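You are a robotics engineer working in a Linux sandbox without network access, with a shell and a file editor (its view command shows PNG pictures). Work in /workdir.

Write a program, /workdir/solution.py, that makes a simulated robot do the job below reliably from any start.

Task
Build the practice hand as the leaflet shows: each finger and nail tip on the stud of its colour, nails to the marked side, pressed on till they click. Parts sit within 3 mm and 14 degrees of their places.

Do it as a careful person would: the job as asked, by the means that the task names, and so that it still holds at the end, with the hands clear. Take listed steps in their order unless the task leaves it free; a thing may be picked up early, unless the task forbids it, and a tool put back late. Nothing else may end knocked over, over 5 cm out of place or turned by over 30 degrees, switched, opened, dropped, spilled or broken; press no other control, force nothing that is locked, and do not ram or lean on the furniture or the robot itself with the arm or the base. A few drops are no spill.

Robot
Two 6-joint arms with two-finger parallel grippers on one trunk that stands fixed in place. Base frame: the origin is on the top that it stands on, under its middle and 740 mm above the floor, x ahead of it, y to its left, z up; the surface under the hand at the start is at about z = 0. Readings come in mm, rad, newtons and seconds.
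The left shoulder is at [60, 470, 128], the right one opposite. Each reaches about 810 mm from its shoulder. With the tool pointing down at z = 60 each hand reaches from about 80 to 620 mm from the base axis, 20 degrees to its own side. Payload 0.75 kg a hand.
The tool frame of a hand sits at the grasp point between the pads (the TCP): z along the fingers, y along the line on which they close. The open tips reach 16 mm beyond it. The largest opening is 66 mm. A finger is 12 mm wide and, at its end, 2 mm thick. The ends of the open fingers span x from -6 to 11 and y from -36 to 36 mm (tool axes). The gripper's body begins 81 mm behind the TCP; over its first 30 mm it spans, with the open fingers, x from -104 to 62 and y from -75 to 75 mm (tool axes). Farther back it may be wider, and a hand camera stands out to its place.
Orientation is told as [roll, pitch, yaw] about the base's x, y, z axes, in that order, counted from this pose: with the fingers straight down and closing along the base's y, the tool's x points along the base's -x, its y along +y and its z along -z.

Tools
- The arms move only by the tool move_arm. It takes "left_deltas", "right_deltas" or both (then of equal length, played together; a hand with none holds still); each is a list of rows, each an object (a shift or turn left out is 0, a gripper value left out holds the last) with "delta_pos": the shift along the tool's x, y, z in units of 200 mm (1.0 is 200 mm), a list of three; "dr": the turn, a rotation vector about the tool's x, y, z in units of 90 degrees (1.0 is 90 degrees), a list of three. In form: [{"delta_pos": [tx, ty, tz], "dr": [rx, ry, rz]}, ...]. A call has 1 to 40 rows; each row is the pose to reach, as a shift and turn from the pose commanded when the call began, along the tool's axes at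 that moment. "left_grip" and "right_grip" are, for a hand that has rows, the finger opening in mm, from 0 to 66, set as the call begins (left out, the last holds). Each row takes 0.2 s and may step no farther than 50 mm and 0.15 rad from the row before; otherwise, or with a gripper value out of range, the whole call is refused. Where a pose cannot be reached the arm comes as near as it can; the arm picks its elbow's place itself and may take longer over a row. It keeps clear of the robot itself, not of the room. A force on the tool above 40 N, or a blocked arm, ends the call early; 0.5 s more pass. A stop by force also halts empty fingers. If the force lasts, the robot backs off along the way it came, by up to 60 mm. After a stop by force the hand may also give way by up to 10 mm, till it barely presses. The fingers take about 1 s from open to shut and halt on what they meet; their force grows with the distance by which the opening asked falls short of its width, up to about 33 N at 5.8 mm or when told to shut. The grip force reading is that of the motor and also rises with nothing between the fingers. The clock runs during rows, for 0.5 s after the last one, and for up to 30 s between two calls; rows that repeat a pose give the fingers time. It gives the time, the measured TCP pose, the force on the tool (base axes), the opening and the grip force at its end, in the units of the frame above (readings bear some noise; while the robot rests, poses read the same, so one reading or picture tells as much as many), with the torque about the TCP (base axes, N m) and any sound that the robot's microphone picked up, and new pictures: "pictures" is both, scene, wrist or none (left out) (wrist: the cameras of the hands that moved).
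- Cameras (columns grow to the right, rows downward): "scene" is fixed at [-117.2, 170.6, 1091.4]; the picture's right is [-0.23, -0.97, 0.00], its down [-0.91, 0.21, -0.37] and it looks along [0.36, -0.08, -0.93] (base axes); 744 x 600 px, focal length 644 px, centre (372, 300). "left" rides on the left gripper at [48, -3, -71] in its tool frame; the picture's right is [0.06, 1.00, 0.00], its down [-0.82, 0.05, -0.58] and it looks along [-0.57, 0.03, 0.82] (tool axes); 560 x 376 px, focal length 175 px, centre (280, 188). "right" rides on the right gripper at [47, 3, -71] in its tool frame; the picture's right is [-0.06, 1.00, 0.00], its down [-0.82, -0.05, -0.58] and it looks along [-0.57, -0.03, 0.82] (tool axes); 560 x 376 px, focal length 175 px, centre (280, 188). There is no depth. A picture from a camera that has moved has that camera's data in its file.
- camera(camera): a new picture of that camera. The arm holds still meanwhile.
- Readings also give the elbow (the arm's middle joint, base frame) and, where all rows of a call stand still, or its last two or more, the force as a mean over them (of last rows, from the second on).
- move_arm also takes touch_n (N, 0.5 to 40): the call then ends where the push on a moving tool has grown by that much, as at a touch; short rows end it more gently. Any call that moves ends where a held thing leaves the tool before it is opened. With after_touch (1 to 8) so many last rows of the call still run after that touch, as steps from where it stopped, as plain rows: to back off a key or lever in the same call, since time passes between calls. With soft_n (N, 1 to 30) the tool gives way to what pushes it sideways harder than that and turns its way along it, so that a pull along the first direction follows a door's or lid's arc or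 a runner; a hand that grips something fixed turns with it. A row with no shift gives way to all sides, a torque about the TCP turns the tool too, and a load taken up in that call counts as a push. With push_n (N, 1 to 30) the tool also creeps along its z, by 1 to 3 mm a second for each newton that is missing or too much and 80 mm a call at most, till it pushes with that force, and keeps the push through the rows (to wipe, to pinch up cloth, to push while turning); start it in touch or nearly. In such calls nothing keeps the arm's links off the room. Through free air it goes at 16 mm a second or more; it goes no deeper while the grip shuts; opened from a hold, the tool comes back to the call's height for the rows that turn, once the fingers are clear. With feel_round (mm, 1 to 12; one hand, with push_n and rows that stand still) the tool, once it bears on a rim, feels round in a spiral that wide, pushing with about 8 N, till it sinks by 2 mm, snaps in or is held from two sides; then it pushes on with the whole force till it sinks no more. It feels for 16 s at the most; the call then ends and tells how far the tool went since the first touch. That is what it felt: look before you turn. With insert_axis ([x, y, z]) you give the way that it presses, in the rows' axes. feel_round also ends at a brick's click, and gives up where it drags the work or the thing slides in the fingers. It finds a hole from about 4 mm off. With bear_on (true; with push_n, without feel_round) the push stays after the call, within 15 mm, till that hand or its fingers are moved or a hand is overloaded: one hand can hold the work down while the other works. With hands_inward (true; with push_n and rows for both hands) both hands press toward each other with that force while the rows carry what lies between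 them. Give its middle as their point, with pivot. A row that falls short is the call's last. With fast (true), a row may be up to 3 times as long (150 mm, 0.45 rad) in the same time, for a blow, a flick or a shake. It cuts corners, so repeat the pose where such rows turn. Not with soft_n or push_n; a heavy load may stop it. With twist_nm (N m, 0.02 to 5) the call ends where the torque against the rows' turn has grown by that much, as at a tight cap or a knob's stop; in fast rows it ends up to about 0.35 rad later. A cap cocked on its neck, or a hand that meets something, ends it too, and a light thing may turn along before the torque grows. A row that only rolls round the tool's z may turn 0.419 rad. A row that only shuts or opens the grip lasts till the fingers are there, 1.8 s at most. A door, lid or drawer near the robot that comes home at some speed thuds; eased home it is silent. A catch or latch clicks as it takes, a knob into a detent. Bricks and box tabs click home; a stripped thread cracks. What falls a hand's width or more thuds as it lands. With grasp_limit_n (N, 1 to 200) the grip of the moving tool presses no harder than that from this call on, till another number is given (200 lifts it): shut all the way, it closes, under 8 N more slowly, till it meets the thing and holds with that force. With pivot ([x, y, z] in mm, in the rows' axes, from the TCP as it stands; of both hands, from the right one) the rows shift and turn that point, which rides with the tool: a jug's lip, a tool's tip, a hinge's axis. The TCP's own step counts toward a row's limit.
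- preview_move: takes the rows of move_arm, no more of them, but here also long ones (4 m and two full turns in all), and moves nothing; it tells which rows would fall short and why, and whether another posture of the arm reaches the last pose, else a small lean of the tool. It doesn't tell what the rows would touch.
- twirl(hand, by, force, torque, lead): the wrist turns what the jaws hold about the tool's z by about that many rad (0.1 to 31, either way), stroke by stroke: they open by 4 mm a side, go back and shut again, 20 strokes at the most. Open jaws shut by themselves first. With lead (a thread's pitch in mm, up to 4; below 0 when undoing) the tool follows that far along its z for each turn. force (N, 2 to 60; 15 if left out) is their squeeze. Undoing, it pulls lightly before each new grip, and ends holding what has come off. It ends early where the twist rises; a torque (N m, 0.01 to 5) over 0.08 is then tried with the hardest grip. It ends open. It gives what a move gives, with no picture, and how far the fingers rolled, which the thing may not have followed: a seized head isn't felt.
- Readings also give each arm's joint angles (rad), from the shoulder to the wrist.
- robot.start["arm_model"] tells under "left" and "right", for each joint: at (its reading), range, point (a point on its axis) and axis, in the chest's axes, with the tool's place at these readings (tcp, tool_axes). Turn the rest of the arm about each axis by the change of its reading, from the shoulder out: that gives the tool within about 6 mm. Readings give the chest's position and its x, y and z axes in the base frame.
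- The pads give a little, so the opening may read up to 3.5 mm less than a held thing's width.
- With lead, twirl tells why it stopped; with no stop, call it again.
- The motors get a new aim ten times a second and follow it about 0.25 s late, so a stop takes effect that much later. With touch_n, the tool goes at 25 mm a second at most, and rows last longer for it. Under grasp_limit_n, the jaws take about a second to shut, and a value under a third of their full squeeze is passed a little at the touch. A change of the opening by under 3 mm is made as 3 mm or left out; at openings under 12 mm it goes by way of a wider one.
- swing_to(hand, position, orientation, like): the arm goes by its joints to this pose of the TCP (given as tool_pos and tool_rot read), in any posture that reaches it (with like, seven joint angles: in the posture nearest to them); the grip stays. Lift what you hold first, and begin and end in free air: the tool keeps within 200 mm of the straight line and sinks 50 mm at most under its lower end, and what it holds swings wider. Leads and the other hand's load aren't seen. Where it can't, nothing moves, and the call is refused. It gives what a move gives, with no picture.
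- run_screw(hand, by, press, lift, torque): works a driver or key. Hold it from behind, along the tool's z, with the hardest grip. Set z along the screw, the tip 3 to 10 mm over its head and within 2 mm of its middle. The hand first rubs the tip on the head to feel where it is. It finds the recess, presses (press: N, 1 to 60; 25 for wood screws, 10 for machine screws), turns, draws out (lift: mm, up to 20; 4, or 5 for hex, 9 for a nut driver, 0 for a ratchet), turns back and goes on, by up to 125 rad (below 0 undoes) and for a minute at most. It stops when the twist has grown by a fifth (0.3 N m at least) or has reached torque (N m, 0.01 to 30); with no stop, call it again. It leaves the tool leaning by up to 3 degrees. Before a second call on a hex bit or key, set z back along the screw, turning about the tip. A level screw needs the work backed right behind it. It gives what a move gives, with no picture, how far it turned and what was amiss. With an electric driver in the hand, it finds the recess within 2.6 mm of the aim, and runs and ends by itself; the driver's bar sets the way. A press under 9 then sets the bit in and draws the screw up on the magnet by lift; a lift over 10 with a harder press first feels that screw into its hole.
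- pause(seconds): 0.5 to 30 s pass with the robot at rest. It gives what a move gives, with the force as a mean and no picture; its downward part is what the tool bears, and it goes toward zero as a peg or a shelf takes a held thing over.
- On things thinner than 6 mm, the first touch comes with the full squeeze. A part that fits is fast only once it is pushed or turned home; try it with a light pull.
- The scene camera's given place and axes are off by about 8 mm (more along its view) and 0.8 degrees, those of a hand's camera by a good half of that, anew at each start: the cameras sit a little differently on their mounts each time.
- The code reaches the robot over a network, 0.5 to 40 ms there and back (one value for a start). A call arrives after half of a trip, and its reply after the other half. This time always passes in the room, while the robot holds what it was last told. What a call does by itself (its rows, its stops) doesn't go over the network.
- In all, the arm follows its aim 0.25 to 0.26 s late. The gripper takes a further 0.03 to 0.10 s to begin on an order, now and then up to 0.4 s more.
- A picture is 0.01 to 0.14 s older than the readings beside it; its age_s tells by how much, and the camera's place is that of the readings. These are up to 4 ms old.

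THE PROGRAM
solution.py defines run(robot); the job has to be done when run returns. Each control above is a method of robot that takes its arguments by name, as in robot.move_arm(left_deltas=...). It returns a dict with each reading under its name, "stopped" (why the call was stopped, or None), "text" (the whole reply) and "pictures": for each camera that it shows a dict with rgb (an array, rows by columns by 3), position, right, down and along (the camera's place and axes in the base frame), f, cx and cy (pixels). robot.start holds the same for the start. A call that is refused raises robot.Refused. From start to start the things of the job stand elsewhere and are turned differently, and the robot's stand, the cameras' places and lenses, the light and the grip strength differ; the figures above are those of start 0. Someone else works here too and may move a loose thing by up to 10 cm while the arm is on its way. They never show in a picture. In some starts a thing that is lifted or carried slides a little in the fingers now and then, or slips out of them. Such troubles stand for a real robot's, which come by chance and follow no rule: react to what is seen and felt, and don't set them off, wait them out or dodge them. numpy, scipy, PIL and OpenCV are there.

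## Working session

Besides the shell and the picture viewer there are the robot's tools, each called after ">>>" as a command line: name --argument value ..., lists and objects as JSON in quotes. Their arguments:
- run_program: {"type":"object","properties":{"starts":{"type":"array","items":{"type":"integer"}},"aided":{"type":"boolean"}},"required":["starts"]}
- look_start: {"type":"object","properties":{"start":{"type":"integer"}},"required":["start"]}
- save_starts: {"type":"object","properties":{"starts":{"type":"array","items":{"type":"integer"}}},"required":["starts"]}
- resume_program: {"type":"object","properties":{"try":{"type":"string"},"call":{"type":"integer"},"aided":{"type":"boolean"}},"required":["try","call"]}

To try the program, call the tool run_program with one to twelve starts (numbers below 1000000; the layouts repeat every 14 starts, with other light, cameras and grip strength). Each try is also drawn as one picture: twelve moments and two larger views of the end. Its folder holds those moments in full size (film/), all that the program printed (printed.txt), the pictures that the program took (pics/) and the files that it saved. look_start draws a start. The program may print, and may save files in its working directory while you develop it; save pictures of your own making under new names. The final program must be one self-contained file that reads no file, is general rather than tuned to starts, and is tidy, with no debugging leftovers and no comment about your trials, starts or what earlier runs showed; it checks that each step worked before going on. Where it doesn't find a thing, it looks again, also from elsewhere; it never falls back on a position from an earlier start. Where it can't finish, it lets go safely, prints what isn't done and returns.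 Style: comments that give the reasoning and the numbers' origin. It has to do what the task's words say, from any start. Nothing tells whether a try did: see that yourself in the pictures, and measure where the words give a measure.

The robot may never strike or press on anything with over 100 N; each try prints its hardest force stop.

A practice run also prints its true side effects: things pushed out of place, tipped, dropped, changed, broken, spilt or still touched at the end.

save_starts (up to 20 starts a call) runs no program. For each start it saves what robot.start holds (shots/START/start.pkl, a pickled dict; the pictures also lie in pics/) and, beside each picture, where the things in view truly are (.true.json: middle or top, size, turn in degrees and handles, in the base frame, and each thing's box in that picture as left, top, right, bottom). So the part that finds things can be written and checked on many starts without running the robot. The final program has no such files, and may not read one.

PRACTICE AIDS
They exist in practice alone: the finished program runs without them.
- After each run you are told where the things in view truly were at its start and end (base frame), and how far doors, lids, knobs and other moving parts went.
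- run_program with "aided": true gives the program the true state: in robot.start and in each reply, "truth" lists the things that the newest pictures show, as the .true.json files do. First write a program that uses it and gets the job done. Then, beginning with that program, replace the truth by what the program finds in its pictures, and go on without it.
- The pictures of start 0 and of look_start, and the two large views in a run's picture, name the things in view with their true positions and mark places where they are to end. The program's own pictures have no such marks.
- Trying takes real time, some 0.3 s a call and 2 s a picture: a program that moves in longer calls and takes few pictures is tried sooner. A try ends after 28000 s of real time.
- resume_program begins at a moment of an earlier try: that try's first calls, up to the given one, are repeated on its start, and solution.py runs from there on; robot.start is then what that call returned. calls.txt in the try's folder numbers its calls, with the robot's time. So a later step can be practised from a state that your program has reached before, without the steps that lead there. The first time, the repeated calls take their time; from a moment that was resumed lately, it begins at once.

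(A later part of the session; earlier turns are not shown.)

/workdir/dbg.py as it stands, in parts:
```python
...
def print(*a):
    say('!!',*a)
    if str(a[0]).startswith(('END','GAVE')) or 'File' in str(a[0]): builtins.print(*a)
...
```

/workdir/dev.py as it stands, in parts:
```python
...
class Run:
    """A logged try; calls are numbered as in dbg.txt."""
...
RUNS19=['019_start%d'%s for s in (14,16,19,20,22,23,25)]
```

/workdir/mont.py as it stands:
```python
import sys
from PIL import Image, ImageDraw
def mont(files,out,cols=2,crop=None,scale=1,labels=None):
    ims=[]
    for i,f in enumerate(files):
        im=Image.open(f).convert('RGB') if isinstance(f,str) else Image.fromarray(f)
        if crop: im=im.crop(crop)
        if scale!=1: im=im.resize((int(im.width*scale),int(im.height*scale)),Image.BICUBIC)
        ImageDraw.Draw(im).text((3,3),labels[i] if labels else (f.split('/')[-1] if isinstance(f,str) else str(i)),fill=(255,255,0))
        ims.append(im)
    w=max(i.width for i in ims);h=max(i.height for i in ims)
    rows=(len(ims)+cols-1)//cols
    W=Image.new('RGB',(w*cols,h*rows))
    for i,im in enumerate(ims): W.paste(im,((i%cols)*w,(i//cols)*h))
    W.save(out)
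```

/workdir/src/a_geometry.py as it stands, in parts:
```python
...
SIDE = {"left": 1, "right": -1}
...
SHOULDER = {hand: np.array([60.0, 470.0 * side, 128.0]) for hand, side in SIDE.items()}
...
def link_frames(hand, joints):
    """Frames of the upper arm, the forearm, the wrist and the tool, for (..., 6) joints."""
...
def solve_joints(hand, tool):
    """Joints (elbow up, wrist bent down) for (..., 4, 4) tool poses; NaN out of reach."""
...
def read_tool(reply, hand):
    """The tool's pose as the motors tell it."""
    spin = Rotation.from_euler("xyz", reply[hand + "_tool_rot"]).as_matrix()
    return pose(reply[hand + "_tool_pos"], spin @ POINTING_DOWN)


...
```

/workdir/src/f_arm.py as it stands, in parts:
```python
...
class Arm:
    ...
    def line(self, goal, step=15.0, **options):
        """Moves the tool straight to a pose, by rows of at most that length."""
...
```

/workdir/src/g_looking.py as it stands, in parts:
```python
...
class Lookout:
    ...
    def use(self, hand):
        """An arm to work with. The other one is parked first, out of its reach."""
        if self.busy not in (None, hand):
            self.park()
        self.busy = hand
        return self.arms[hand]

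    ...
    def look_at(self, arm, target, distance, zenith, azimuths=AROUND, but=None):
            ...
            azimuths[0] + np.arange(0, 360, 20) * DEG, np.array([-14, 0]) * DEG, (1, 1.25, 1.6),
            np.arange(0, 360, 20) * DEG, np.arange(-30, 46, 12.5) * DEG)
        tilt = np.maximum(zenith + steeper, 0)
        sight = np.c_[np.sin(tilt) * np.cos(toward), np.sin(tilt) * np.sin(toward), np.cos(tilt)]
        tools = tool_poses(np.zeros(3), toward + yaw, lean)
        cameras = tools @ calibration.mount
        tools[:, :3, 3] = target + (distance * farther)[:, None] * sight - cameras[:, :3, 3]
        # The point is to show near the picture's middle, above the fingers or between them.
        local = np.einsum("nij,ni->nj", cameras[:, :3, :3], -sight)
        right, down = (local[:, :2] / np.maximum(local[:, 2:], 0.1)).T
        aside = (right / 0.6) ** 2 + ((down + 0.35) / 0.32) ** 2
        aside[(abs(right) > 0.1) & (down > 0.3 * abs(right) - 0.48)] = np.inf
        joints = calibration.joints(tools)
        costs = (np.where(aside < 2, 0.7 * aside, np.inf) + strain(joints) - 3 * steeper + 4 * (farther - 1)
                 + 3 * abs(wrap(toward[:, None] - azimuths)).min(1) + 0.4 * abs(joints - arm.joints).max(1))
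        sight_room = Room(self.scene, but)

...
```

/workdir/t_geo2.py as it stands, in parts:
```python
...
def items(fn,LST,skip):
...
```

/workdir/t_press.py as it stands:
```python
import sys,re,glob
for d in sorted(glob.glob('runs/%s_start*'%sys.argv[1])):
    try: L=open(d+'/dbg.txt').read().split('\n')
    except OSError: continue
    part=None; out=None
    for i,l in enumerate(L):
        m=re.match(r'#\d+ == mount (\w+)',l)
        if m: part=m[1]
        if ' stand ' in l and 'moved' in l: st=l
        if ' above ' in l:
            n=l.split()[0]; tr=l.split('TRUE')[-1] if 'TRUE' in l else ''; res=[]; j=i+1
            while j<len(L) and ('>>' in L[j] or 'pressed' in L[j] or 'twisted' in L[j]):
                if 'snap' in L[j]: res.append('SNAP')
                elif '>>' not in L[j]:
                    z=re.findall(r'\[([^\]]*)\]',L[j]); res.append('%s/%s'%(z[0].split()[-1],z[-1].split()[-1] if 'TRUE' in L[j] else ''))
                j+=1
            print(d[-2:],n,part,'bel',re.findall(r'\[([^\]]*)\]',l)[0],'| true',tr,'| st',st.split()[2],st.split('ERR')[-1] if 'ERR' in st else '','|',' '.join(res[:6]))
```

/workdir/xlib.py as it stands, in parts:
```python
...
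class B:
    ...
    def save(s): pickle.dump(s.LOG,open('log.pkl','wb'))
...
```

```bash
cd /workdir && python3 t_press.py 019 | sed 's/  */ /g'
```

```text
14 #83 Fr bel -0.6 -0.9 12.6 | true [ 0.6 -0.9 11. ] tilt 1 yaw -4 | st 0.95 [ 4. 0.4 -0.3] 0.5 | 2.6/1. 2.3/1. SNAP 0.5/0.
14 #113 Fy bel -1.2 1.4 14.3 | true [ 0.2 1.4 14. ] tilt 1 yaw 0 | st 0.91 [4.1 1.5 0.9] 1.7 | SNAP 0.2/0.
14 #178 Fg bel 2.4 0.2 10.4 | true [ 4.9 1. 11.5] tilt 4 yaw 2 | st 0.93 [ 1.6 -0.5 0.9] 0.3 | SNAP -1.4/0.5
14 #255 Fb bel -1.2 0.5 15. | true [-2.5 1. 14. ] tilt 1 yaw 0 | st 0.99 [ 1.4 -0.5 0.8] 0.5 | SNAP -0.2/0.
14 #342 Fp bel 1. 0.4 13.9 | true [ 1.3 1.7 14. ] tilt 1 yaw -2 | st 0.83 [3.5 0.5 0.6] 0.2 | SNAP 0./0.
14 #412 Nr bel 1.1 -1.3 17. | true [ 0.2 -1.8 19. ] tilt 1 yaw 4 | st 0.79 [0.8 2.4 0.3] 1.3 | 6.2/9. 6.3/9. 5.7/9. -2.1/9. -6.2/8. -7.6/7.
14 #432 Nr bel -0.4 0. 11.9 | true [-2.8 -2.2 21. ] tilt 13 yaw 2 | st 0.80 [1. 4.5 0.7] 3.6 | -1.6/9. -1.8/9. -1.7/9. -1.6/9. -1./9. -0.5/10.
14 #482 Nr bel 1.6 -0.2 14.3 | true [ 1.3 -2.1 15. ] tilt 0 yaw 6 | st 0.85 [ 1. 2.9 -0.1] 2.7 | SNAP -1./0.
14 #564 Ny bel -0. -0.2 13.3 | true [ 0.1 -1.7 14. ] tilt 3 yaw 11 | st 0.40 [ 1.4 4.5 -0.4] 4.4 | 9.5/11. 8.6/11. 6.5/10. 3.8/10. 1.1/10. 1.1/10.
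14 #581 Ny bel -0.5 0. 12.9 | true [-0.4 -0.5 14. ] tilt 3 yaw 9 | st 0.19 [ 1.6 9.3 -2.4] 9.6 | 4.2/5. 1.5/2. 0.6/2. -2.9/2. -11.2/2. -15.1/2.
16 #83 Fr bel 0.8 -0.4 13.4 | true [ 0.2 -1.8 14. ] tilt 1 yaw -2 | st 0.95 [-0.2 -0.2 0.2] 0.5 | SNAP -0.3/0.
16 #209 Fy bel -0.2 0.2 11.8 | true [-0.2 -1.1 11. ] tilt 0 yaw -2 | st 0.92 [-0.1 0.5 -0.1] 1.5 | SNAP 0.7/0.
16 #245 Fg bel -0.4 -1.1 12.4 | true [-1.4 -1.6 13.5] tilt 0 yaw 4 | st 0.69 [-0.9 1.2 0.5] 3.6 | SNAP -0.8/0.5
16 #355 Fb bel 0.1 0.7 12.8 | true [-1.7 -0.2 14. ] tilt 1 yaw 0 | st 0.66 [-1.3 -0.7 1.5] 1.4 | SNAP -1./0.
16 #477 Fp bel -3.9 -0.1 12.7 | true [-5.2 -0.6 14. ] tilt 1 yaw 0 | st 0.73 [-0.8 -0.6 1.4] -0.0 | 0.2/1. SNAP -0.9/0.
16 #649 Nr bel -1. -0.8 12.1 | true [ 2. -1. 14.] tilt 0 yaw -6 | st 0.45 [2.1 2.7 2.4] 2.7 | SNAP -2.4/0.
16 #683 Ny bel 0.5 0.5 13. | true [ 2.3 0.5 15. ] tilt 5 yaw -18 | st 0.54 [1.8 0.9 2.8] 0.3 | 6.8/9. 4.6/8. 1.7/5. 1.5/5. -0.2/5. -0.3/5.
19 #198 Fr bel -0.2 0.2 13.1 | true [ 2.7 -0.3 13. ] tilt 1 yaw 8 | st 0.91 [ 2.8 -0.2 -0.6] 0.4 | 1.4/2. 0.8/1. 0.1/1.
19 #215 Fr bel 1.1 0.4 11.6 | true [ 4.9 -0.1 13. ] tilt 2 yaw 2 | st 0.88 [ 2.4 0.3 -0.4] 0.5 | 0.1/1. -0.3/1.
19 #261 Fr bel -1.9 -0.9 13.8 | true [ 2.4 -1.5 14. ] tilt 0 yaw 4 | st 0.90 [ 3.1 0. -0.8] 0.6 | 0.7/1. 0.5/1.
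19 #420 Fr bel -0.3 0.5 9.9 | true [ 2.7 -0.5 10. ] tilt 1 yaw 6 | st 0.91 [ 2.7 -0. -0.9] 0.7 | 0.9/1. 0.5/1. SNAP -0.8/0.
19 #513 Fy bel 0.2 -0.5 13.1 | true [ 2.3 -1.6 12. ] tilt 1 yaw 0 | st 0.94 [ 2.1 -0.5 -0.8] -0.2 | 1.8/1. SNAP 1.1/1.
19 #590 Fg bel 0.5 -0.2 13.2 | true [ 3.3 -1.7 13.5] tilt 2 yaw 0 | st 0.96 [ 1.9 -0.6 -0.4] -0.2 | SNAP -0.9/0.5
19 #699 Fb bel 0.4 1.3 12.4 | true [ 0.9 0.3 13. ] tilt 1 yaw 0 | st 0.79 [-0.4 -0.1 0.9] -0.2 | SNAP -0.8/0.
19 #765 Fp bel -1. -0.2 12.7 | true [ 0.7 -1.4 14. ] tilt 0 yaw 4 | st 0.98 [ 1.6 -0.7 0.4] 0.1 | SNAP -1.4/0.
19 #862 Nr bel 0.2 0.5 12.5 | true [ 3.7 1.4 13. ] tilt 1 yaw -9 | st 0.64 [-0.4 1.6 1.5] 0.9 | 4.1/5. 3.9/4. 3.2/4. 1.5/4. -0.5/4.
19 #975 Nr bel 1.3 -0.7 14.1 | true [ 3.4 -0.3 15. ] tilt 0 yaw 2 | st 0.48 [-0.6 2.9 1.6] 2.3 | 5.1/6. 4.5/6. 3.1/5. 2.7/4. 0.9/3. 0.2/3.
20 #78 Fr bel -0. -0.9 13.2 | true [ 1. 0. 12.] tilt 0 yaw 2 | st 0.97 [ 0.3 0.1 -0.6] -0.3 | SNAP 1.3/0.
20 #116 Fy bel 1.2 -0.3 14.6 | true [ 1.2 0. 15. ] tilt 0 yaw 0 | st 0.94 [-0.1 0.2 0.6] 1.0 | 0.8/1. SNAP -0.3/0.
22 #73 Fr bel -0.4 0.2 13.1 | true [ 2.3 -0.9 11. ] tilt 1 yaw -13 | st 0.98 [ 0.8 -0.8 0.2] 0.4 | 6.9/6. 6.8/6. 5.1/5. 2.7/5. 0.7/5. 0.4/5.
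22 #91 Fr bel 0.2 0.6 14.6 | true [ 0.5 -1.2 16. ] tilt 5 yaw 0 | st 0.91 [0.5 1.5 1.1] 2.3 | 1.4/3. 0.3/2. SNAP -3.3/0.
22 #125 Fy bel -0.5 0.5 13.3 | true [ 1.6 -0.5 14. ] tilt 0 yaw 2 | st 0.90 [0.3 0.2 1.4] 1.4 | SNAP -0.1/0.
22 #301 Fb bel 0.4 0.5 13.1 | true [-0.1 -0.5 14. ] tilt 1 yaw 0 | st 0.99 [-2.4 -1.6 1.8] -0.4 | SNAP -0.6/0.
22 #383 Fp bel -1.4 -0.9 13. | true [-1.5 -2.2 13. ] tilt 1 yaw -6 | st 0.87 [-1. -2. 1.6] -0.4 | 1.2/2. 0.8/1. SNAP -0.2/1.
23 #77 Fr bel 0.2 -1. 13.7 | true [ 1.7 -1. 14. ] tilt 1 yaw -4 | st 0.90 [ 0.7 1.8 -0.2] 0.9 | 9.8/10. 9.5/10. 9.3/10.
23 #89 Fr bel -0.3 -0. 12.5 | true [-0.4 -0.2 15. ] tilt 4 yaw 2 | st 0.90 [0.5 2.8 0.1] 1.8 | SNAP -2.3/0.
23 #122 Fy bel -0.4 -0.2 13.2 | true [-0. -0.9 14. ] tilt 0 yaw 6 | st 0.78 [ 0.2 3.6 -0.4] 3.7 | SNAP -0.7/0.
23 #158 Fg bel -0.8 -0.9 13.9 | true [-0.2 -0.9 15.5] tilt 1 yaw 4 | st 0.74 [ 0.3 1.6 -0.2] 1.5 | SNAP -1.3/0.5
23 #224 Fb bel -1.2 0.1 14.2 | true [-1.8 2. 16. ] tilt 0 yaw 6 | st 0.91 [-1.8 1.8 1.3] -0.2 | SNAP -2./0.
23 #327 Fp bel 0.3 0.3 13. | true [-1.2 0.1 14. ] tilt 1 yaw -4 | st 0.96 [-1.8 1.9 1.1] -1.1 | SNAP -1.1/0.
23 #431 Nr bel -0.3 -0. 13.7 | true [ 1.9 0. 15. ] tilt 3 yaw 2 | st 0.40 [2. 2. 1.7] 1.5 | SNAP -1./0.
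23 #539 Ny bel -0.2 0.4 9.6 | true [ 3.2 0.3 10. ] tilt 3 yaw 4 | st 0.23 [2.2 4.1 0.2] 5.1 | SNAP -0.8/0.
23 #615 Ng bel -0.5 -0.5 14.8 | true [ 1.8 -0.2 15. ] tilt 3 yaw 13 | st 0.49 [1.3 3.8 0.9] 7.5 | SNAP -0.4/0.
23 #824 Nb bel 0.1 -0.1 12.8 | true [ 1.3 0.4 15.5] tilt 6 yaw 8 | st 0.83 [1.4 0.1 2.1] 1.7 | 0.6/2.5 -0.2/2.5 -0.8/1.5 -1.8/1.5 SNAP -4.5/-0.5
23 #961 Np bel 0.5 0.1 15.4 | true [-1.2 -0.3 18.5] tilt 3 yaw 6 | st 0.88 [-0.2 0.7 2.1] -0.3 | SNAP -3.2/0.5
25 #114 Fr bel -0.9 0.1 14.5 | true [-0.2 0.7 15. ] tilt 0 yaw 4 | st 0.96 [ 2. 1.4 -0.3] -0.1 | 0.3/1. 0./1. SNAP -1./0.
25 #225 Fy bel 2.2 1. 12.5 | true [ 2.9 2.4 13. ] tilt 1 yaw 2 | st 0.97 [ 1.9 0.8 -0.5] -0.3 | -1./1. -0.7/2. -8.3/1. SNAP -9.7/0.
25 #313 Fg bel 1.1 1.2 13.6 | true [ 0.6 1.6 14.5] tilt 1 yaw 0 | st 0.98 [ 0.7 1.3 -0.2] 0.1 | SNAP -1./0.5
25 #381 Fb bel -0.3 0.6 12.6 | true [-0.7 0.9 14. ] tilt 1 yaw 2 | st 0.99 [0.7 0.3 0.5] -0.3 | -1.8/1. SNAP -7./0.
25 #516 Nr bel 0.8 0.2 12.7 | true [ 0.9 -1.1 14. ] tilt 1 yaw 6 | st 0.51 [0.2 1.3 1.5] 2.4 | 2.6/5. 0.2/5. -5.6/4. -10.1/4.
25 #623 Nr bel -0.4 0.7 11. | true [ 0.6 2.1 12. ] tilt 2 yaw 8 | st 0.57 [1.4 3.7 0.2] 2.0 | SNAP -0.8/0.
25 #681 Ny bel -0.4 -0.1 12.7 | true [-0.9 1. 13. ] tilt 1 yaw -13 | st 0.80 [-0.3 0.4 1.1] -0.7 | 5.2/7. -0.2/4. -5.3/4. -7.6/3. -10.6/3. -10.7/3.
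```

```bash
cd /workdir && cat > t_pr2.py <<'E'
import sys,re
for a in sys.argv[2:]:
    s,n=a.split(':'); n=int(n)
    L=open(f'runs/{sys.argv[1]}_start{s}/dbg.txt').read().split('\n')
    i=next(i for i,l in enumerate(L) if l.startswith('#%d '%n) and 'above' in l)
    j=max(k for k in range(i) if ' plan ' in L[k]); print('--',s,re.sub(' +',' ',L[j]))
    while i<len(L) and any(w in L[i] for w in ('>>','pressed','twisted','above','MOUNTED')): print(re.sub(' +',' ',L[i])[:170]); i+=1
E
python3 t_pr2.py 019 14:83 16:477 19:198 19:420 19:513 20:116 22:383 25:114 25:225 25:381 14:412 23:77 19:975
```

```text
-- 14 #58 plan left lean -0 pinch [ 0. 0. 13.] open+14 roll 0
#83 above [-0.6 -0.9 12.6] [-0.3 0.1 0. ] F [ 0.5 -0.9 1.5] t=256 TRUE [ 0.6 -0.9 11. ] tilt 1 yaw -4
#84 >> left went: [-0.3, -1.0, -7.7] | stopped in row 3 : sank
#84 pressed [-1.7 -0.2 2.6] [-0.5 0.7 0. ] F [ 2.1 -4. 5.6] t=261 TRUE [-0.3 0.2 1. ] tilt 4 yaw -4
#85 twisted [-4.1 -0.7 2.3] [-0.8 2.2 0. ] F [ 0. 0. 14.9] t=263 TRUE [-0.3 0.2 1. ] tilt 3 yaw -4
#86 >> left heard: snap
#86 twisted [-8.1 -1.2 0.5] [-0.6 3.6 7.4] F [-1.7 1.9 17.7] t=265 TRUE [-0.5 -0.8 0. ] tilt 4 yaw 2
#90 MOUNTED Fr TRUE [ 1.6 -0. 0. ] tilt 0 yaw 2 real t=1048
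-- 16 #450 plan left lean 6 pinch [ 0. 0. 13.] open+14 roll 0
#477 above [-3.9 -0.1 12.7] [0. 0.6 0.2] F [-0.5 5.6 -2.1] t=1342 TRUE [-5.2 -0.6 14. ] tilt 1 yaw 0
#478 >> left went: [-4.8, -0.1, -0.3]
#478 pressed [ 1. -3.3 0.2] [ 0.8 -1.5 1.8] F [2. 7.5 9.8] t=1361 TRUE [-0.3 -0.7 1. ] tilt 1 yaw 4
#479 >> left heard: snap
#479 twisted [ 2. -3.6 -0.9] [ 0.8 -2.4 1.8] F [ 2.7 5.4 23.2] t=1363 TRUE [ 0.7 -0.8 0. ] tilt 1 yaw 4
#480 >> left left hand out of reach, approached as far as the arm can: row 1 (row 1: the arm can't take that pose from this posture; short by 0.0 mm and 0.052 rad)
-- 19 #177 plan left lean 12 pinch [ 0. 0. 14.5] open+14 roll 0
#198 above [-0.2 0.2 13.1] [-0.1 0.3 -0.4] F [ 0.6 -3.3 1.7] t=573 TRUE [ 2.7 -0.3 13. ] tilt 1 yaw 8
#199 >> left went: [-0.1, 0.3, -6.6] | stopped in row 3 : sank
#199 pressed [-1.7 0.8 1.4] [ 0.1 2. -0.2] F [-0.3 5.2 -3.2] t=578 TRUE [ 1.7 -0.1 2. ] tilt 1 yaw 8
#200 twisted [-5.7 1. 0.8] [ 0.2 3.2 -0.3] F [-0.6 0.5 14.2] t=580 TRUE [ 0.5 -0.9 1. ] tilt 1 yaw 8
#201 twisted [-10.7 -0.7 0.1] [0.3 4.9 7.6] F [ 0. 1.1 18.2] t=582 TRUE [-1.2 -0.4 1. ] tilt 3 yaw 11
-- 19 #395 plan left lean 12 pinch [ 0. 0. 16.] open+14 roll 0
#420 above [-0.3 0.5 9.9] [ 0. -0.2 0.2] F [ 2.2 -9.9 0.5] t=1148 TRUE [ 2.7 -0.5 10. ] tilt 1 yaw 6
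#421 >> left went: [0.0, -0.3, -6.9] | stopped in row 3 : sank
#421 pressed [-2.6 0.8 0.9] [0.2 2.3 0.2] F [ 0.8 -3.4 3.9] t=1152 TRUE [ 1.7 -0.2 1. ] tilt 2 yaw 6
#422 twisted [-6. 1.1 0.5] [0.2 3.8 0.1] F [-1.1 0.9 13.8] t=1154 TRUE [0.8 0.1 1. ] tilt 3 yaw 6
#423 >> left heard: snap
#423 twisted [-9.1 -0.1 -0.8] [0.6 5. 8.3] F [-2.3 1.8 18.4] t=1156 TRUE [ 0.5 -1. 0. ] tilt 2 yaw 9
#427 MOUNTED Fr TRUE [1.1 0.9 0. ] tilt 0 yaw 9 real t=2386
-- 19 #485 plan left lean 6 pinch [ 0. 0. 13.] open+14 roll 0
#513 above [ 0.2 -0.5 13.1] [0. 0. 0.2] F [ 0.7 -1.3 2.1] t=1369 TRUE [ 2.3 -1.6 12. ] tilt 1 yaw 0
#514 >> left went: [-1.4, -1.9, -0.1]
#514 pressed [-2.6 2.4 1.8] [-1.1 0.5 2.5] F [4.5 5.3 6.3] t=1388 TRUE [-0.3 1.5 1. ] tilt 3 yaw 6
#515 >> left heard: snap
#515 twisted [-4.8 3.5 1.1] [-0.8 1.9 2.4] F [ 4.4 4.5 20.5] t=1390 TRUE [-1.6 0.2 1. ] tilt 2 yaw 8
#519 MOUNTED Fy TRUE [ 1.3 -0.5 0. ] tilt 0 yaw 6 real t=2687
-- 20 #92 plan left lean 6 pinch [ 0. 0. 13.] open+14 roll 0
#116 above [ 1.2 -0.3 14.6] [-0.1 -0.2 -0.3] F [ 1.2 -6.2 0.5] t=334 TRUE [ 1.2 0. 15. ] tilt 0 yaw 0
#117 >> left went: [0.4, 1.0, -0.2]
#117 pressed [ 0.5 -0.1 0.8] [-0.8 -2.5 -2.6] F [-6. -2. 10.2] t=353 TRUE [-0.8 0.5 1. ] tilt 2 yaw 0
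#118 >> left heard: snap
#118 twisted [ 0.9 -0.6 -0.3] [-0.8 -3.3 -2.5] F [-8.4 2.5 23.8] t=355 TRUE [1.2 0.5 0. ] tilt 0 yaw 0
#119 >> left left hand out of reach, approached as far as the arm can: row 1 (row 1: the arm can't take that pose from this posture; short by 0.0 mm and 0.052 rad)
-- 22 #358 plan left lean 6 pinch [ 0. 0. 13.] open+14 roll 0
#383 above [-1.4 -0.9 13. ] [-0.1 0. -0.4] F [-2.2 6.3 -3.3] t=1089 TRUE [-1.5 -2.2 13. ] tilt 1 yaw -6
#384 >> left went: [0.1, 1.5, -8.5] | stopped in row 3 : sank
#384 pressed [1.3 0.8 1.2] [ 1.1 -2.6 -1. ] F [ 0.8 -1.8 0.5] t=1100 TRUE [1.2 0.2 2. ] tilt 7 yaw -4
#385 twisted [2.8 1.1 0.8] [ 1.6 -3.8 -0.9] F [-1.2 4.3 15.4] t=1102 TRUE [2.1 0.5 1. ] tilt 6 yaw -4
#386 >> left heard: snap
#386 twisted [ 5.9 0.3 -0.2] [ 1.4 -4.8 6.8] F [-1.8 6. 22.2] t=1104 TRUE [ 1.5 -0.4 1. ] tilt 4 yaw -2
#390 MOUNTED Fp TRUE [-0.5 -0.8 0. ] tilt 0 yaw -2 real t=2274
-- 25 #91 plan left lean -0 pinch [ 0. 0. 13.] open+14 roll 0
#114 above [-0.9 0.1 14.5] [-0. 0.1 -0.1] F [-0.7 1. -2.8] t=329 TRUE [-0.2 0.7 15. ] tilt 0 yaw 4
#115 >> left went: [0.3, 4.3, -8.9] | stopped in row 3 : sank
#115 pressed [-0.4 -0.4 0.3] [-0.9 2.2 -0.5] F [ 0.1 -1. 3.8] t=337 TRUE [0.8 1. 1. ] tilt 1 yaw 6
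#116 twisted [-2.7 -0.9 0. ] [-1.5 3.6 -0.5] F [-0.6 2.5 16.3] t=339 TRUE [ 0.1 -0.3 1. ] tilt 2 yaw 6
#117 >> left heard: snap
#117 twisted [-6.8 -1.8 -1. ] [-1.6 5. 7.1] F [-0.9 3.1 22.1] t=341 TRUE [-0.4 -0.2 0. ] tilt 4 yaw 6
#121 MOUNTED Fr TRUE [1.7 0. 0. ] tilt 0 yaw 4 real t=1190
-- 25 #200 plan left lean 6 pinch [ 0. 0. 13.] open+14 roll 0
#225 above [ 2.2 1. 12.5] [ 0.2 -0.2 -0.1] F [-1.9 3.7 -1.6] t=614 TRUE [ 2.9 2.4 13. ] tilt 1 yaw 2
#226 >> left went: [-0.1, 0.2, -8.4] | stopped in row 3 : sank
#226 pressed [-1.7 -1.3 -1. ] [-0.6 2.1 0.1] F [ 0.1 1.5 -0.4] t=621 TRUE [-0.9 -0. 1. ] tilt 6 yaw 6
#227 twisted [-5.1 -1.6 -0.7] [-0.9 3.7 0.3] F [ 0.2 5.2 16.5] t=623 TRUE [-2.9 -0.3 2. ] tilt 7 yaw 6
#228 twisted [-6. -2.4 -8.3] [-1.1 4.2 7.7] F [-1.2 4.9 15.2] t=625 TRUE [-0.9 -0. 1. ] tilt 5 yaw 11
#229 >> left heard: snap
#229 twisted [-7.6 -4.2 -9.7] [-0.8 5.1 15.9] F [-1.5 6.2 26.8] t=627 TRUE [0.1 0.1 0. ] tilt 0 yaw 11
#233 MOUNTED Fy TRUE [1.1 0.2 0. ] tilt 0 yaw 11 real t=1643
-- 25 #356 plan left lean 6 pinch [ 0. 0. 13.] open+14 roll 0
#381 above [-0.3 0.6 12.6] [-0. -0. -0.2] F [ 0. -1.1 1.4] t=1031 TRUE [-0.7 0.9 14. ] tilt 1 yaw 2
#382 >> left went: [0.7, 1.6, -1.4]
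#382 pressed [ 1.3 -1.4 -1.8] [-1. 2. 0.2] F [ 0.7 -0.5 10.2] t=1050 TRUE [0.3 0.7 1. ] tilt 1 yaw 2
#383 >> left heard: snap
#383 twisted [ 0.4 -1.7 -7. ] [-1.1 2.6 0.3] F [ 0.1 -1.2 19.2] t=1052 TRUE [-0.7 0.6 0. ] tilt 0 yaw 2
#387 MOUNTED Fb TRUE [-0.7 0.6 0. ] tilt 0 yaw 2 real t=2213
-- 14 #383 plan right lean 6 pinch [ 0. 0. 11.] open+14 roll 0
#412 above [ 1.1 -1.3 17. ] [-0.5 -0.6 -0.4] F [ 0. -0.5 -0.3] t=1116 TRUE [ 0.2 -1.8 19. ] tilt 1 yaw 4
#413 >> right went: [-2.1, 2.5, -2.7]
#413 pressed [ 6. -0.8 6.2] [-1. -3. 0.9] F [-2.3 9.1 10.2] t=1135 TRUE [12. -1.5 9. ] tilt 18 yaw 18
#414 twisted [ 6.5 -1.2 6.3] [-1.7 -4.1 0.6] F [-3.8 4.3 21.6] t=1137 TRUE [12. -1.6 9. ] tilt 17 yaw 15
#415 twisted [ 7.2 -0.8 5.7] [-2.2 -4.5 8.2] F [-6.7 -0.8 24.9] t=1139 TRUE [13. -0.6 9. ] tilt 16 yaw 22
#416 twisted [ 5.7 -0.2 -2.1] [-2. -3.9 16.3] F [-7.2 0.2 22.4] t=1141 TRUE [12. 0.4 9. ] tilt 14 yaw 31
#417 twisted [ 5.2 -3.3 -6.2] [-1.1 -4.6 -7.1] F [-5. 0.8 24.5] t=1143 TRUE [14.1 -3.6 8. ] tilt 21 yaw 9
#418 twisted [ 5.3 -5. -7.6] [ -1.3 -4.8 -15.3] F [-4.4 0.8 25.6] t=1145 TRUE [16.2 -5.5 7. ] tilt 26 yaw 2
#419 twisted [ 4.7 -6.3 -8.1] [ -0.8 -5. -23.5] F [-5.6 -0.8 25.8] t=1147 TRUE [15.3 -8.5 7. ] tilt 25 yaw -6
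#420 twisted [ 8.8 -5. -7.3] [-3.5 -5.6 23. ] F [-7.4 -1.2 24.2] t=1150 TRUE [12.5 -2.4 9. ] tilt 12 yaw 22
-- 23 #60 plan left lean 6 pinch [ 0. 0. 13.] open+14 roll 0
#77 above [ 0.2 -1. 13.7] [-0.2 0. 0.1] F [-0.4 4.2 -0.4] t=224 TRUE [ 1.7 -1. 14. ] tilt 1 yaw -4
#78 >> left went: [-0.1, 1.4, -0.3]
#78 pressed [ 0.9 -4.7 9.8] [-2. -0.9 1.4] F [4.8 2.3 8.2] t=243 TRUE [ 2.1 -4. 10. ] tilt 2 yaw -2
#79 twisted [-2. -7.2 9.5] [-2.8 -1. 1.1] F [ 3. 4.8 24.8] t=246 TRUE [-0.7 -6.3 10. ] tilt 0 yaw -2
#80 twisted [-2.8 -8.4 9.3] [-3.6 -0.9 8.3] F [ 1.7 4.5 25.6] t=248 TRUE [-1.5 -7.4 10. ] tilt 0 yaw 4
-- 19 #948 plan right lean -0 pinch [ 0. 0. 11.] open+14 roll 0
#975 above [ 1.3 -0.7 14.1] [-0.3 -0.5 -0. ] F [ 1.4 1.8 -2. ] t=2619 TRUE [ 3.4 -0.3 15. ] tilt 0 yaw 2
#976 >> right went: [-0.3, -5.0, -4.4]
#976 pressed [-0.7 -0.9 5.1] [-1.7 -3.1 0.9] F [-0.3 0.8 8.1] t=2638 TRUE [7.4 1.3 6. ] tilt 17 yaw -4
#977 twisted [ 0.1 -0.9 4.5] [-2. -3.7 1. ] F [-2.3 -2.7 24.9] t=2640 TRUE [8.3 1. 6. ] tilt 19 yaw -4
#978 twisted [ 0.9 -0.7 3.1] [-2.4 -3.7 7.8] F [-2.7 -2.4 26.6] t=2642 TRUE [9.6 1.7 5. ] tilt 25 yaw 2
#979 twisted [ 0.9 -0.1 2.7] [-2.7 -3.6 15.9] F [-3.2 -3.4 26.5] t=2644 TRUE [10.1 3.6 4. ] tilt 27 yaw 9
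#980 twisted [ 3.8 -1.9 0.9] [-2.3 -4.5 -7.1] F [-2. -0.2 27.3] t=2646 TRUE [13.1 -0.4 3. ] tilt 34 yaw -2
#981 twisted [ 4.7 -2.9 0.2] [ -2.2 -5. -14.7] F [-1. 1.7 25.4] t=2648 TRUE [13.8 -1.6 3. ] tilt 38 yaw -6
#982 twisted [ 5.4 -3.8 -0.8] [ -2. -5.3 -22.7] F [-0.4 1.3 27.3] t=2650 TRUE [15.5 -3.1 2. ] tilt 42 yaw -8
#983 twisted [ 7.3 -3.9 -7.9] [-3.8 -4.7 23.7] F [ 1. 6.7 26.2] t=2653 TRUE [10.9 1.1 2. ] tilt 38 yaw -6
```

```bash
cd /workdir && export OMP_NUM_THREADS=1 OPENBLAS_NUM_THREADS=1 && cat > t_fr.py <<'E'
from dev import *
import matplotlib; matplotlib.use('Agg'); import matplotlib.pyplot as plt
rows=[]
for r,name in enumerate(RUNS19):
    R=Run(name); last={}
    for o in R.L:
        h=o['hand']; q=solve_joints(h,read_tool(o,h))
        if o['known'] and h in last and not o.get('stopped'):
            a=solve_joints(h,o['aim']); q0,a0=last[h]
            rows.append(np.r_[r,h=='left',o['rows'],q,a-q,q-q0,a-q0,o[h+'_force'],o[h+'_moment'],o['held'] is not None])
        last[h]=(q,solve_joints(h,o['aim']))
D=np.array(rows); np.save('fr.npy',D); print(D.shape)
q,e,dq,e0=D[:,3:9],D[:,9:15]*1e3,D[:,15:21]*1e3,D[:,21:27]*1e3
fig,ax=plt.subplots(2,3,figsize=(15,9))
s=(D[:,2]==1)
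for j in range(6):
    a=ax.flat[j]; a.scatter(e0[s,j],dq[s,j],c=D[s,0],s=4,cmap='tab10'); a.set_xlim(-60,40); a.set_ylim(-25,25); a.grid(); a.set_title('j%d dq vs aim-q0'%(j+1))
plt.tight_layout(); plt.savefig('v/a.png',dpi=75)
E
python3 t_fr.py
```

```text
Traceback (most recent call last):
  File "/workdir/t_fr.py", line 2, in <module>
    import matplotlib; matplotlib.use('Agg'); import matplotlib.pyplot as plt
    ^^^^^^^^^^^^^^^^^
ModuleNotFoundError: No module named 'matplotlib'
```

```bash
cd /workdir && export OMP_NUM_THREADS=1 OPENBLAS_NUM_THREADS=1 && cat > plot.py <<'E'
import cv2,numpy as np
COL=[(200,0,0),(0,150,0),(0,0,220),(0,160,200),(180,0,180),(160,160,0),(0,0,0),(120,120,120),(0,90,255),(255,120,120),(60,220,60),(120,120,255)]
def scat(x,y,c=None,xl=None,yl=None,title='',W=420,H=320,line=False):
    x=np.asarray(x,float); y=np.asarray(y,float); xl=xl or tuple(np.nanpercentile(x,[0.5,99.5])); yl=yl or tuple(np.nanpercentile(y,[0.5,99.5]))
    im=np.full((H,W,3),255,np.uint8); fx=lambda v:(35+(v-xl[0])/(xl[1]-xl[0])*(W-40)); fy=lambda v:(H-18-(v-yl[0])/(yl[1]-yl[0])*(H-36))
    def ticks(a,b):
        s=10**np.floor(np.log10((b-a)/4)); s*=[k for k in (1,2,5,10) if (b-a)/(s*k)<=9][0]; return np.arange(np.ceil(a/s)*s,b+1e-9,s)
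    for t in ticks(*xl): cv2.line(im,(int(fx(t)),18),(int(fx(t)),H-18),(225,)*3); cv2.putText(im,'%g'%round(t,6),(int(fx(t))-10,H-4),0,.35,(0,0,0))
    for t in ticks(*yl): cv2.line(im,(35,int(fy(t))),(W,int(fy(t))),(225,)*3); cv2.putText(im,'%g'%round(t,6),(1,int(fy(t))+4),0,.35,(0,0,0))
    c=np.zeros(len(x),int) if c is None else np.asarray(c).astype(int)
    for i,(a,b,k) in enumerate(zip(x,y,c)):
        if np.isfinite(a+b) and abs(fx(a))<1e4 and abs(fy(b))<1e4:
            cv2.circle(im,(int(fx(a)),int(fy(b))),1,COL[k%12],-1)
            if line and i and c[i-1]==k: cv2.line(im,(int(fx(x[i-1])),int(fy(y[i-1]))),(int(fx(a)),int(fy(b))),COL[k%12])
    cv2.putText(im,title,(40,13),0,.45,(0,0,0)); return im
def sheet(ims,cols=3,path='/workdir/v/a.png'):
    ims=list(ims); ims+=[ims[0]*0+255]*(-len(ims)%cols)
    cv2.imwrite(path,np.vstack([np.hstack(ims[i:i+cols]) for i in range(0,len(ims),cols)]))
E
python3 - <<'E'
s=open('/workdir/t_fr.py').read()
s=s.replace("import matplotlib; matplotlib.use('Agg'); import matplotlib.pyplot as plt","from plot import *")
s=s[:s.index('fig,ax')]+"s=(D[:,2]==1)\nsheet([scat(e0[s,j],dq[s,j],D[s,0],(-60,30) if j in(1,2) else (-30,30),(-25,25),'j%d dq vs aim-q0'%(j+1)) for j in range(6)])\n"
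open('/workdir/t_fr.py','w').write(s)
E
python3 t_fr.py
```

```text
(5691, 34)
```

View /workdir/v/a.png

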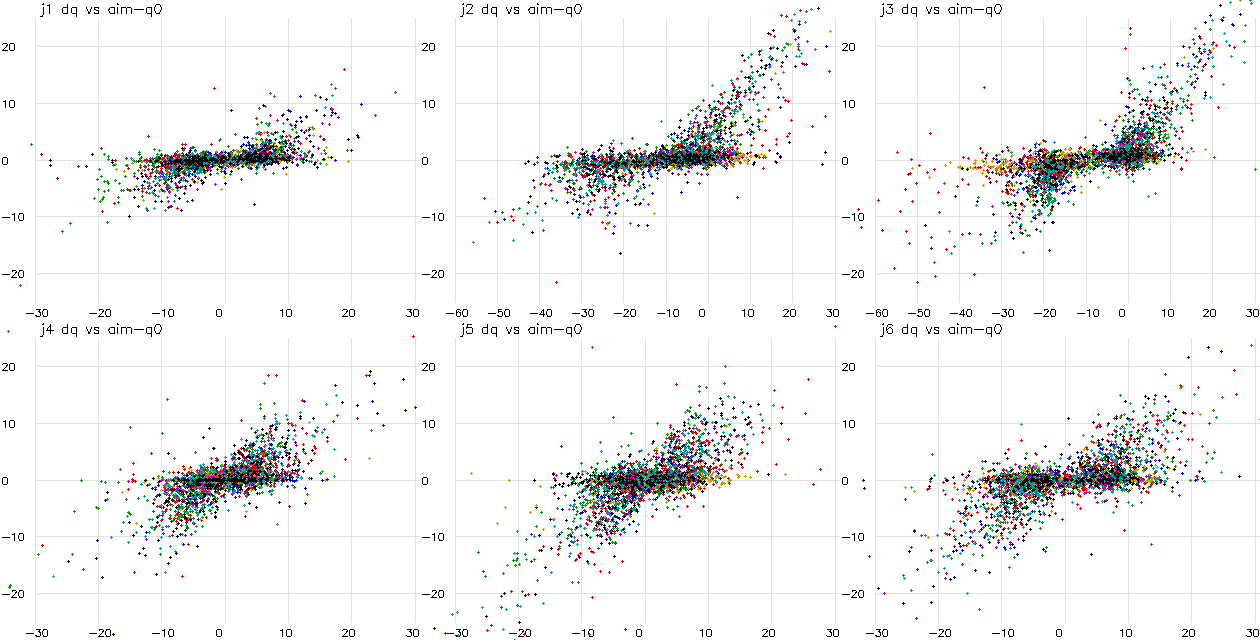

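```bash
cd /workdir && export OMP_NUM_THREADS=1 OPENBLAS_NUM_THREADS=1 && cat > t_fr2.py <<'E'
from dev import *
from plot import *
D=np.load('fr.npy'); q,e,dq,e0=D[:,3:9],D[:,9:15]*1e3,D[:,15:21]*1e3,D[:,21:27]*1e3; F,M=D[:,27:30],D[:,30:33]
def jac(q):
    T=link_frames('left',q)[3]; J=[]
    for j in range(6):
        d=np.zeros(6); d[j]=1e-5; U=link_frames('left',q+d)[3]
        W=U[:,:3,:3]@np.swapaxes(T[:,:3,:3],1,2)
        J.append(np.c_[(U-T)[:,:3,3]/1000,W[:,2,1],W[:,0,2],W[:,1,0]]/1e-5)
    return np.stack(J,2)
J=jac(q); tau=-np.einsum('nij,ni->nj',J,np.c_[F,M])
ims=[scat(e[:,j],tau[:,j],D[:,0],title='j%d tau vs aim-q'%(j+1)) for j in range(6)]
up,fo,wr,to=link_frames('left',q); S=SHOULDER['left']; rad=np.c_[np.cos(q[:,0]),np.sin(q[:,0]),0*q[:,0]]
oe,ow,ot=[((f[:,:3,3]-S)*rad).sum(1)/1000 for f in (fo,wr,to)]
side=np.c_[-rad[:,1],rad[:,0],0*ow]; sw=((to[:,:3,3]-S)*side).sum(1)/1000
for j in range(6):
    A=np.c_[tau[:,j],np.ones(len(q)),oe,ow-oe,ot-ow,sw]
    out=[]
    for r in range(7):
      for h in (0,1):
        s=(D[:,0]==r)&(D[:,1]==h)
        if s.sum()<150: continue
        x=np.linalg.lstsq(A[s],e[s,j],rcond=None)[0]; out.append(np.r_[r,h,x,np.std(e[s,j]-A[s]@x)])
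    out=np.array(out); print('j',j+1,'mean',out[:,2:].mean(0),'sd',out[:,2:].std(0))
np.savez('fr2.npz',tau=tau,oe=oe,ow=ow,ot=ot,sw=sw)
for j in range(6):
    s=abs(dq[:,j])>4
    ims.append(scat(np.sign(dq[s,j])*np.log10(abs(dq[s,j])),tau[s,j],D[s,0],title='j%d tau vs log move'%(j+1)))
sheet(ims)
E
python3 t_fr2.py
```

```text
j 1 mean [ 8.19 -5.87 -2.56 21.21  4.5  -7.68  5.24] sd [ 1.92 12.13  8.41 42.24 10.6  16.65  0.55]
j 2 mean [  4.49   0.2   -7.89 -34.13 -29.72   0.86   8.16] sd [ 1.89  9.54 20.73 36.02 21.37 37.44  0.71]
j 3 mean [  5.83   1.09  -8.91 -37.31 -10.31  -4.46   5.83] sd [ 0.52  4.8  20.54 18.81 24.98 12.72  1.24]
j 4 mean [-1.64  0.35 -0.62 -1.28 -7.04 49.13  3.97] sd [ 2.52  6.27  3.94 21.8  18.76 14.01  1.19]
j 5 mean [ -0.26  -0.27   8.84  -0.33 -30.72   1.36   4.53] sd [ 0.56  5.44  9.31 18.66 14.44 10.78  0.54]
j 6 mean [83.76 -1.   -0.92  4.61  1.38 -3.57  5.67] sd [12.07  5.58  5.22 19.45 17.5  36.72  1.08]
```

View /workdir/v/a.png

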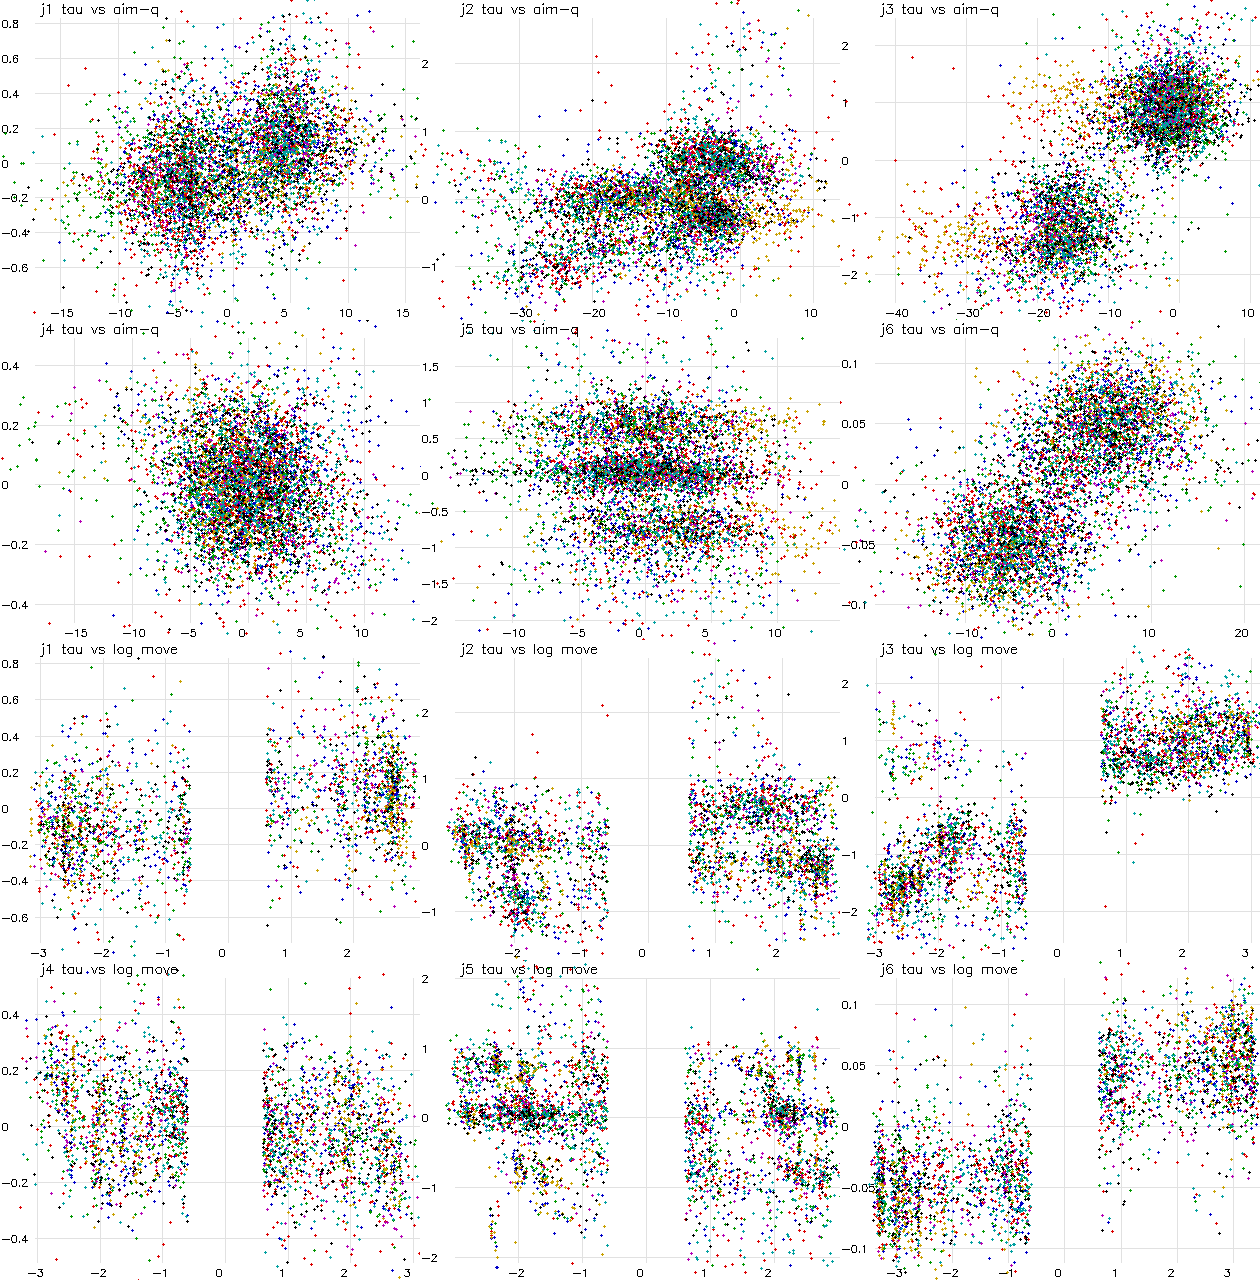

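```bash
cd /workdir && export OMP_NUM_THREADS=1 OPENBLAS_NUM_THREADS=1 && cat > t_fr3.py <<'E'
from dev import *
R=Run('019_start23'); np.set_printoptions(precision=4)
for n in (74,75,76,77,78):
    o=R.o(n); h=o['hand']; print(n,o['rows'],o[h+'_joint angles'],solve_joints(h,read_tool(o,h)),o[h+'_tool_pos'],o[h+'_tool_rot'])
for n in (R.pics[30],R.pics[31]):
    o=R.o(n); h=o['hand']; print({k:v for k,v in o['pictures'][h].items() if k!='rgb'})
for h in SIDE:
    A=np.array([o[h+'_joint angles'] for o in R.L if o['hand']==h]); Q=np.array([solve_joints(h,read_tool(o,h)) for o in R.L if o['hand']==h])
    for j,k in enumerate((0,1,3,4,5,6)):
        x=np.polyfit(A[:,k],Q[:,j],1); print(h,j,x,'sd mrad',1e3*np.std(Q[:,j]-np.polyval(x,A[:,k])))
    other=[o for o in R.L if o['hand']!=h][100:110]
    print(np.array([np.r_[o[h+'_tool_pos'],o[h+'_tool_rot'],o[h+'_joint angles']] for o in other])[:4])
E
python3 t_fr3.py; python3 -c "
import pickle
s=pickle.load(open('/workdir/shots/0/start.pkl','rb')); print(s['arm_model']['left']); print(s['arm_model']['right'])" | cut -c1-1500
```

```text
74 1 [1.576, 0.309, 0.0, 1.562, -0.138, 1.232, 1.424] [-1.5756  0.3072 -0.0075  0.1384  1.2325 -1.424 ] [83.9, 27.1, 109.1] [-0.016, -0.136, -0.194]
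75 1 [1.578, 0.309, 0.0, 1.557, -0.14, 1.241, 1.426] [-1.5773  0.3078 -0.0119  0.1389  1.2405 -1.4254] [83.3, 27.4, 110.1] [-0.012, -0.136, -0.194]
76 1 [1.58, 0.311, 0.0, 1.557, -0.14, 1.239, 1.426] [-1.5789  0.3073 -0.0119  0.1407  1.2388 -1.4265] [82.9, 27.0, 110.4] [-0.014, -0.138, -0.195]
77 1 [1.574, 0.311, 0.0, 1.555, -0.136, 1.234, 1.422] [-1.5756  0.3083 -0.014   0.1378  1.2351 -1.425 ] [83.8, 25.8, 110.5] [-0.019, -0.136, -0.192]
78 3 [1.581, 0.305, 0.0, 1.578, -0.152, 1.189, 1.461] [-1.5812  0.3022  0.0106  0.153   1.1872 -1.4617] [83.6, 22.9, 106.8] [-0.051, -0.152, -0.168]
{'position': array([ 33.4,  67.8, 197. ]), 'right': array([ 0.1361,  0.9903, -0.0293]), 'down': array([ 0.7303, -0.0803,  0.6784]), 'along': array([ 0.6694, -0.1137, -0.7342]), 'f': 175.4, 'cx': 280.0, 'cy': 188.0, 'age_s': 0.04}
{'position': array([ 19.6,   1.4, 227.4]), 'right': array([ 0.0254,  0.999 , -0.0359]), 'down': array([0.7074, 0.0075, 0.7068]), 'along': array([ 0.7064, -0.0434, -0.7065]), 'f': 175.4, 'cx': 280.0, 'cy': 188.0, 'age_s': 0.033}
left 0 [-1.0007  0.001 ] sd mrad 0.9294054899788814
left 1 [ 1.0005 -0.0018] sd mrad 0.8025767266833475
left 2 [ 1.0002 -1.57  ] sd mrad 0.9148472031806792
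left 3 [-0.9998 -0.0001] sd mrad 1.2991244402910593
left 4 [1.0002 0.0004] sd mrad 1.0773193697125216
left 5 [-1.0002 -0.0007] sd mrad 1.3563184958595027
[[301.9   359.1   320.4     0.028  -0.039   0.009   0.463  -0.279   0.      1.555  -0.045   1.845   0.459]
 [302.    359.1   320.4     0.028  -0.039   0.009   0.463  -0.279   0.      1.555  -0.045   1.845   0.459]
 [301.9   359.1   320.4     0.028  -0.039   0.009   0.463  -0.279   0.      1.555  -0.045   1.845   0.459]
 [301.9   359.1   320.4     0.028  -0.039   0.009   0.463  -0.279   0.      1.555  -0.045   1.845   0.459]]
right 0 [ 1.0009 -0.0011] sd mrad 0.7990890198249485
right 1 [ 1.0005 -0.0018] sd mrad 0.8877197646080361
right 2 [ 1.0002 -1.5702] sd mrad 1.0333512901890174
right 3 [ 1.0002 -0.0002] sd mrad 1.0716089413575116
right 4 [1.0001 0.0005] sd mrad 1.1776981204910733
right 5 [1.0002 0.0008] sd mrad 1.173815231707365
[[ 302.    -364.     320.3     -0.061    0.014    0.002    0.45    -0.248    0.       1.527   -0.052    1.901    0.431]
 [ 302.    -364.     320.3     -0.061    0.014    0.002    0.45    -0.248    0.       1.527   -0.052    1.901    0.431]
 [ 302.    -364.     320.3     -0.061    0.014    0.002    0.45    -0.248    0.       1.527   -0.052    1.901    0.431]
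 [ 302.    -364.     320.3     -0.061    0.014    0.002    0.45    -0.248    0.       1.527   -0.052    1.901    0.431]]
{'at': [0.00593, -0.33266, 0.0, 1.58912, -0.00087, 1.90276, 0.00384], 'range': [[-3.05433, 3.05433], [-1.81514, 1.22173], [0.0, 0.0], [0.03491, 3.10669], [-3.05433, 3.05433], [-1.8326, 2.19911], [-3.05433, 3.05433]], 'point': [[60.0, 470.0, -48.0], [60.0, 470.0, 0.0], [60.0, 470.0, 0.0], [18.3, 470.2, 303.0], [208.5, 469.1, 364.9], [303.6, 468.6, 395.8], [301.8, 468.7, 291.1]], 'axis': [[0.0, 0.0, -1.0], [0.0059, 1.0, 0.0], [0.0, 0.0, 0.0], [0.0059, 1.0, 0.0], [-0.951, 0.0056, -0.3092], [0.0056, 1.0, 0.0009], [0.0176, -0.001, 0.9998]], 'slides': [False, False, False, False, False, False, False], 'tcp': [300.2, 468.8, 196.1], 'tool_axes': [[-0.9999, 0.0009, 0.0168], [0.0009, 1.0, 0.0009], [-0.0168, 0.001, -0.9999]]}
{'at': [0.45152, -0.23806, 0.0, 1.45037, 0.0007, 1.94726, 0.45012], 'range': [[-3.05433, 3.05433], [-1.81514, 1.22173], [0.0, 0.0], [0.03491, 3.10669], [-3.05433, 3.05433], [-1.8326, 2.19911], [-3.05433, 3.05433]], 'point': [[60.0, -470.0, -48.0], [60.0, -470.0, 0.0], [60.0, -470.0, 0.0], [48.4, -475.6, 305.6], [217.0, -393.9, 375.8], [301.2, -353.0, 410.9], [299.5, -353.8, 306.1]], 'axis': [[0.0, 0.0, 1.0], [-0.4363, 0.8998, 0.0], [0.0, 0.0, 0.0], [-0.4363, 0.8998, 0.0], [0.8426, 0.4086, 0.3508], [-0.4365, 0.8997, 0.0006], [-0.0164, -0.0073, -0.9998]], 'slides': [False, False, False, False, False, False, False], 'tcp': [298.0, -354.5, 211.2], 'tool_axes': [[-0.9999, -0.0007, 0.0157], [-0.0008, 1.0, -0.0073], [-0.0157, -0.0073, -0.9999]]}
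```

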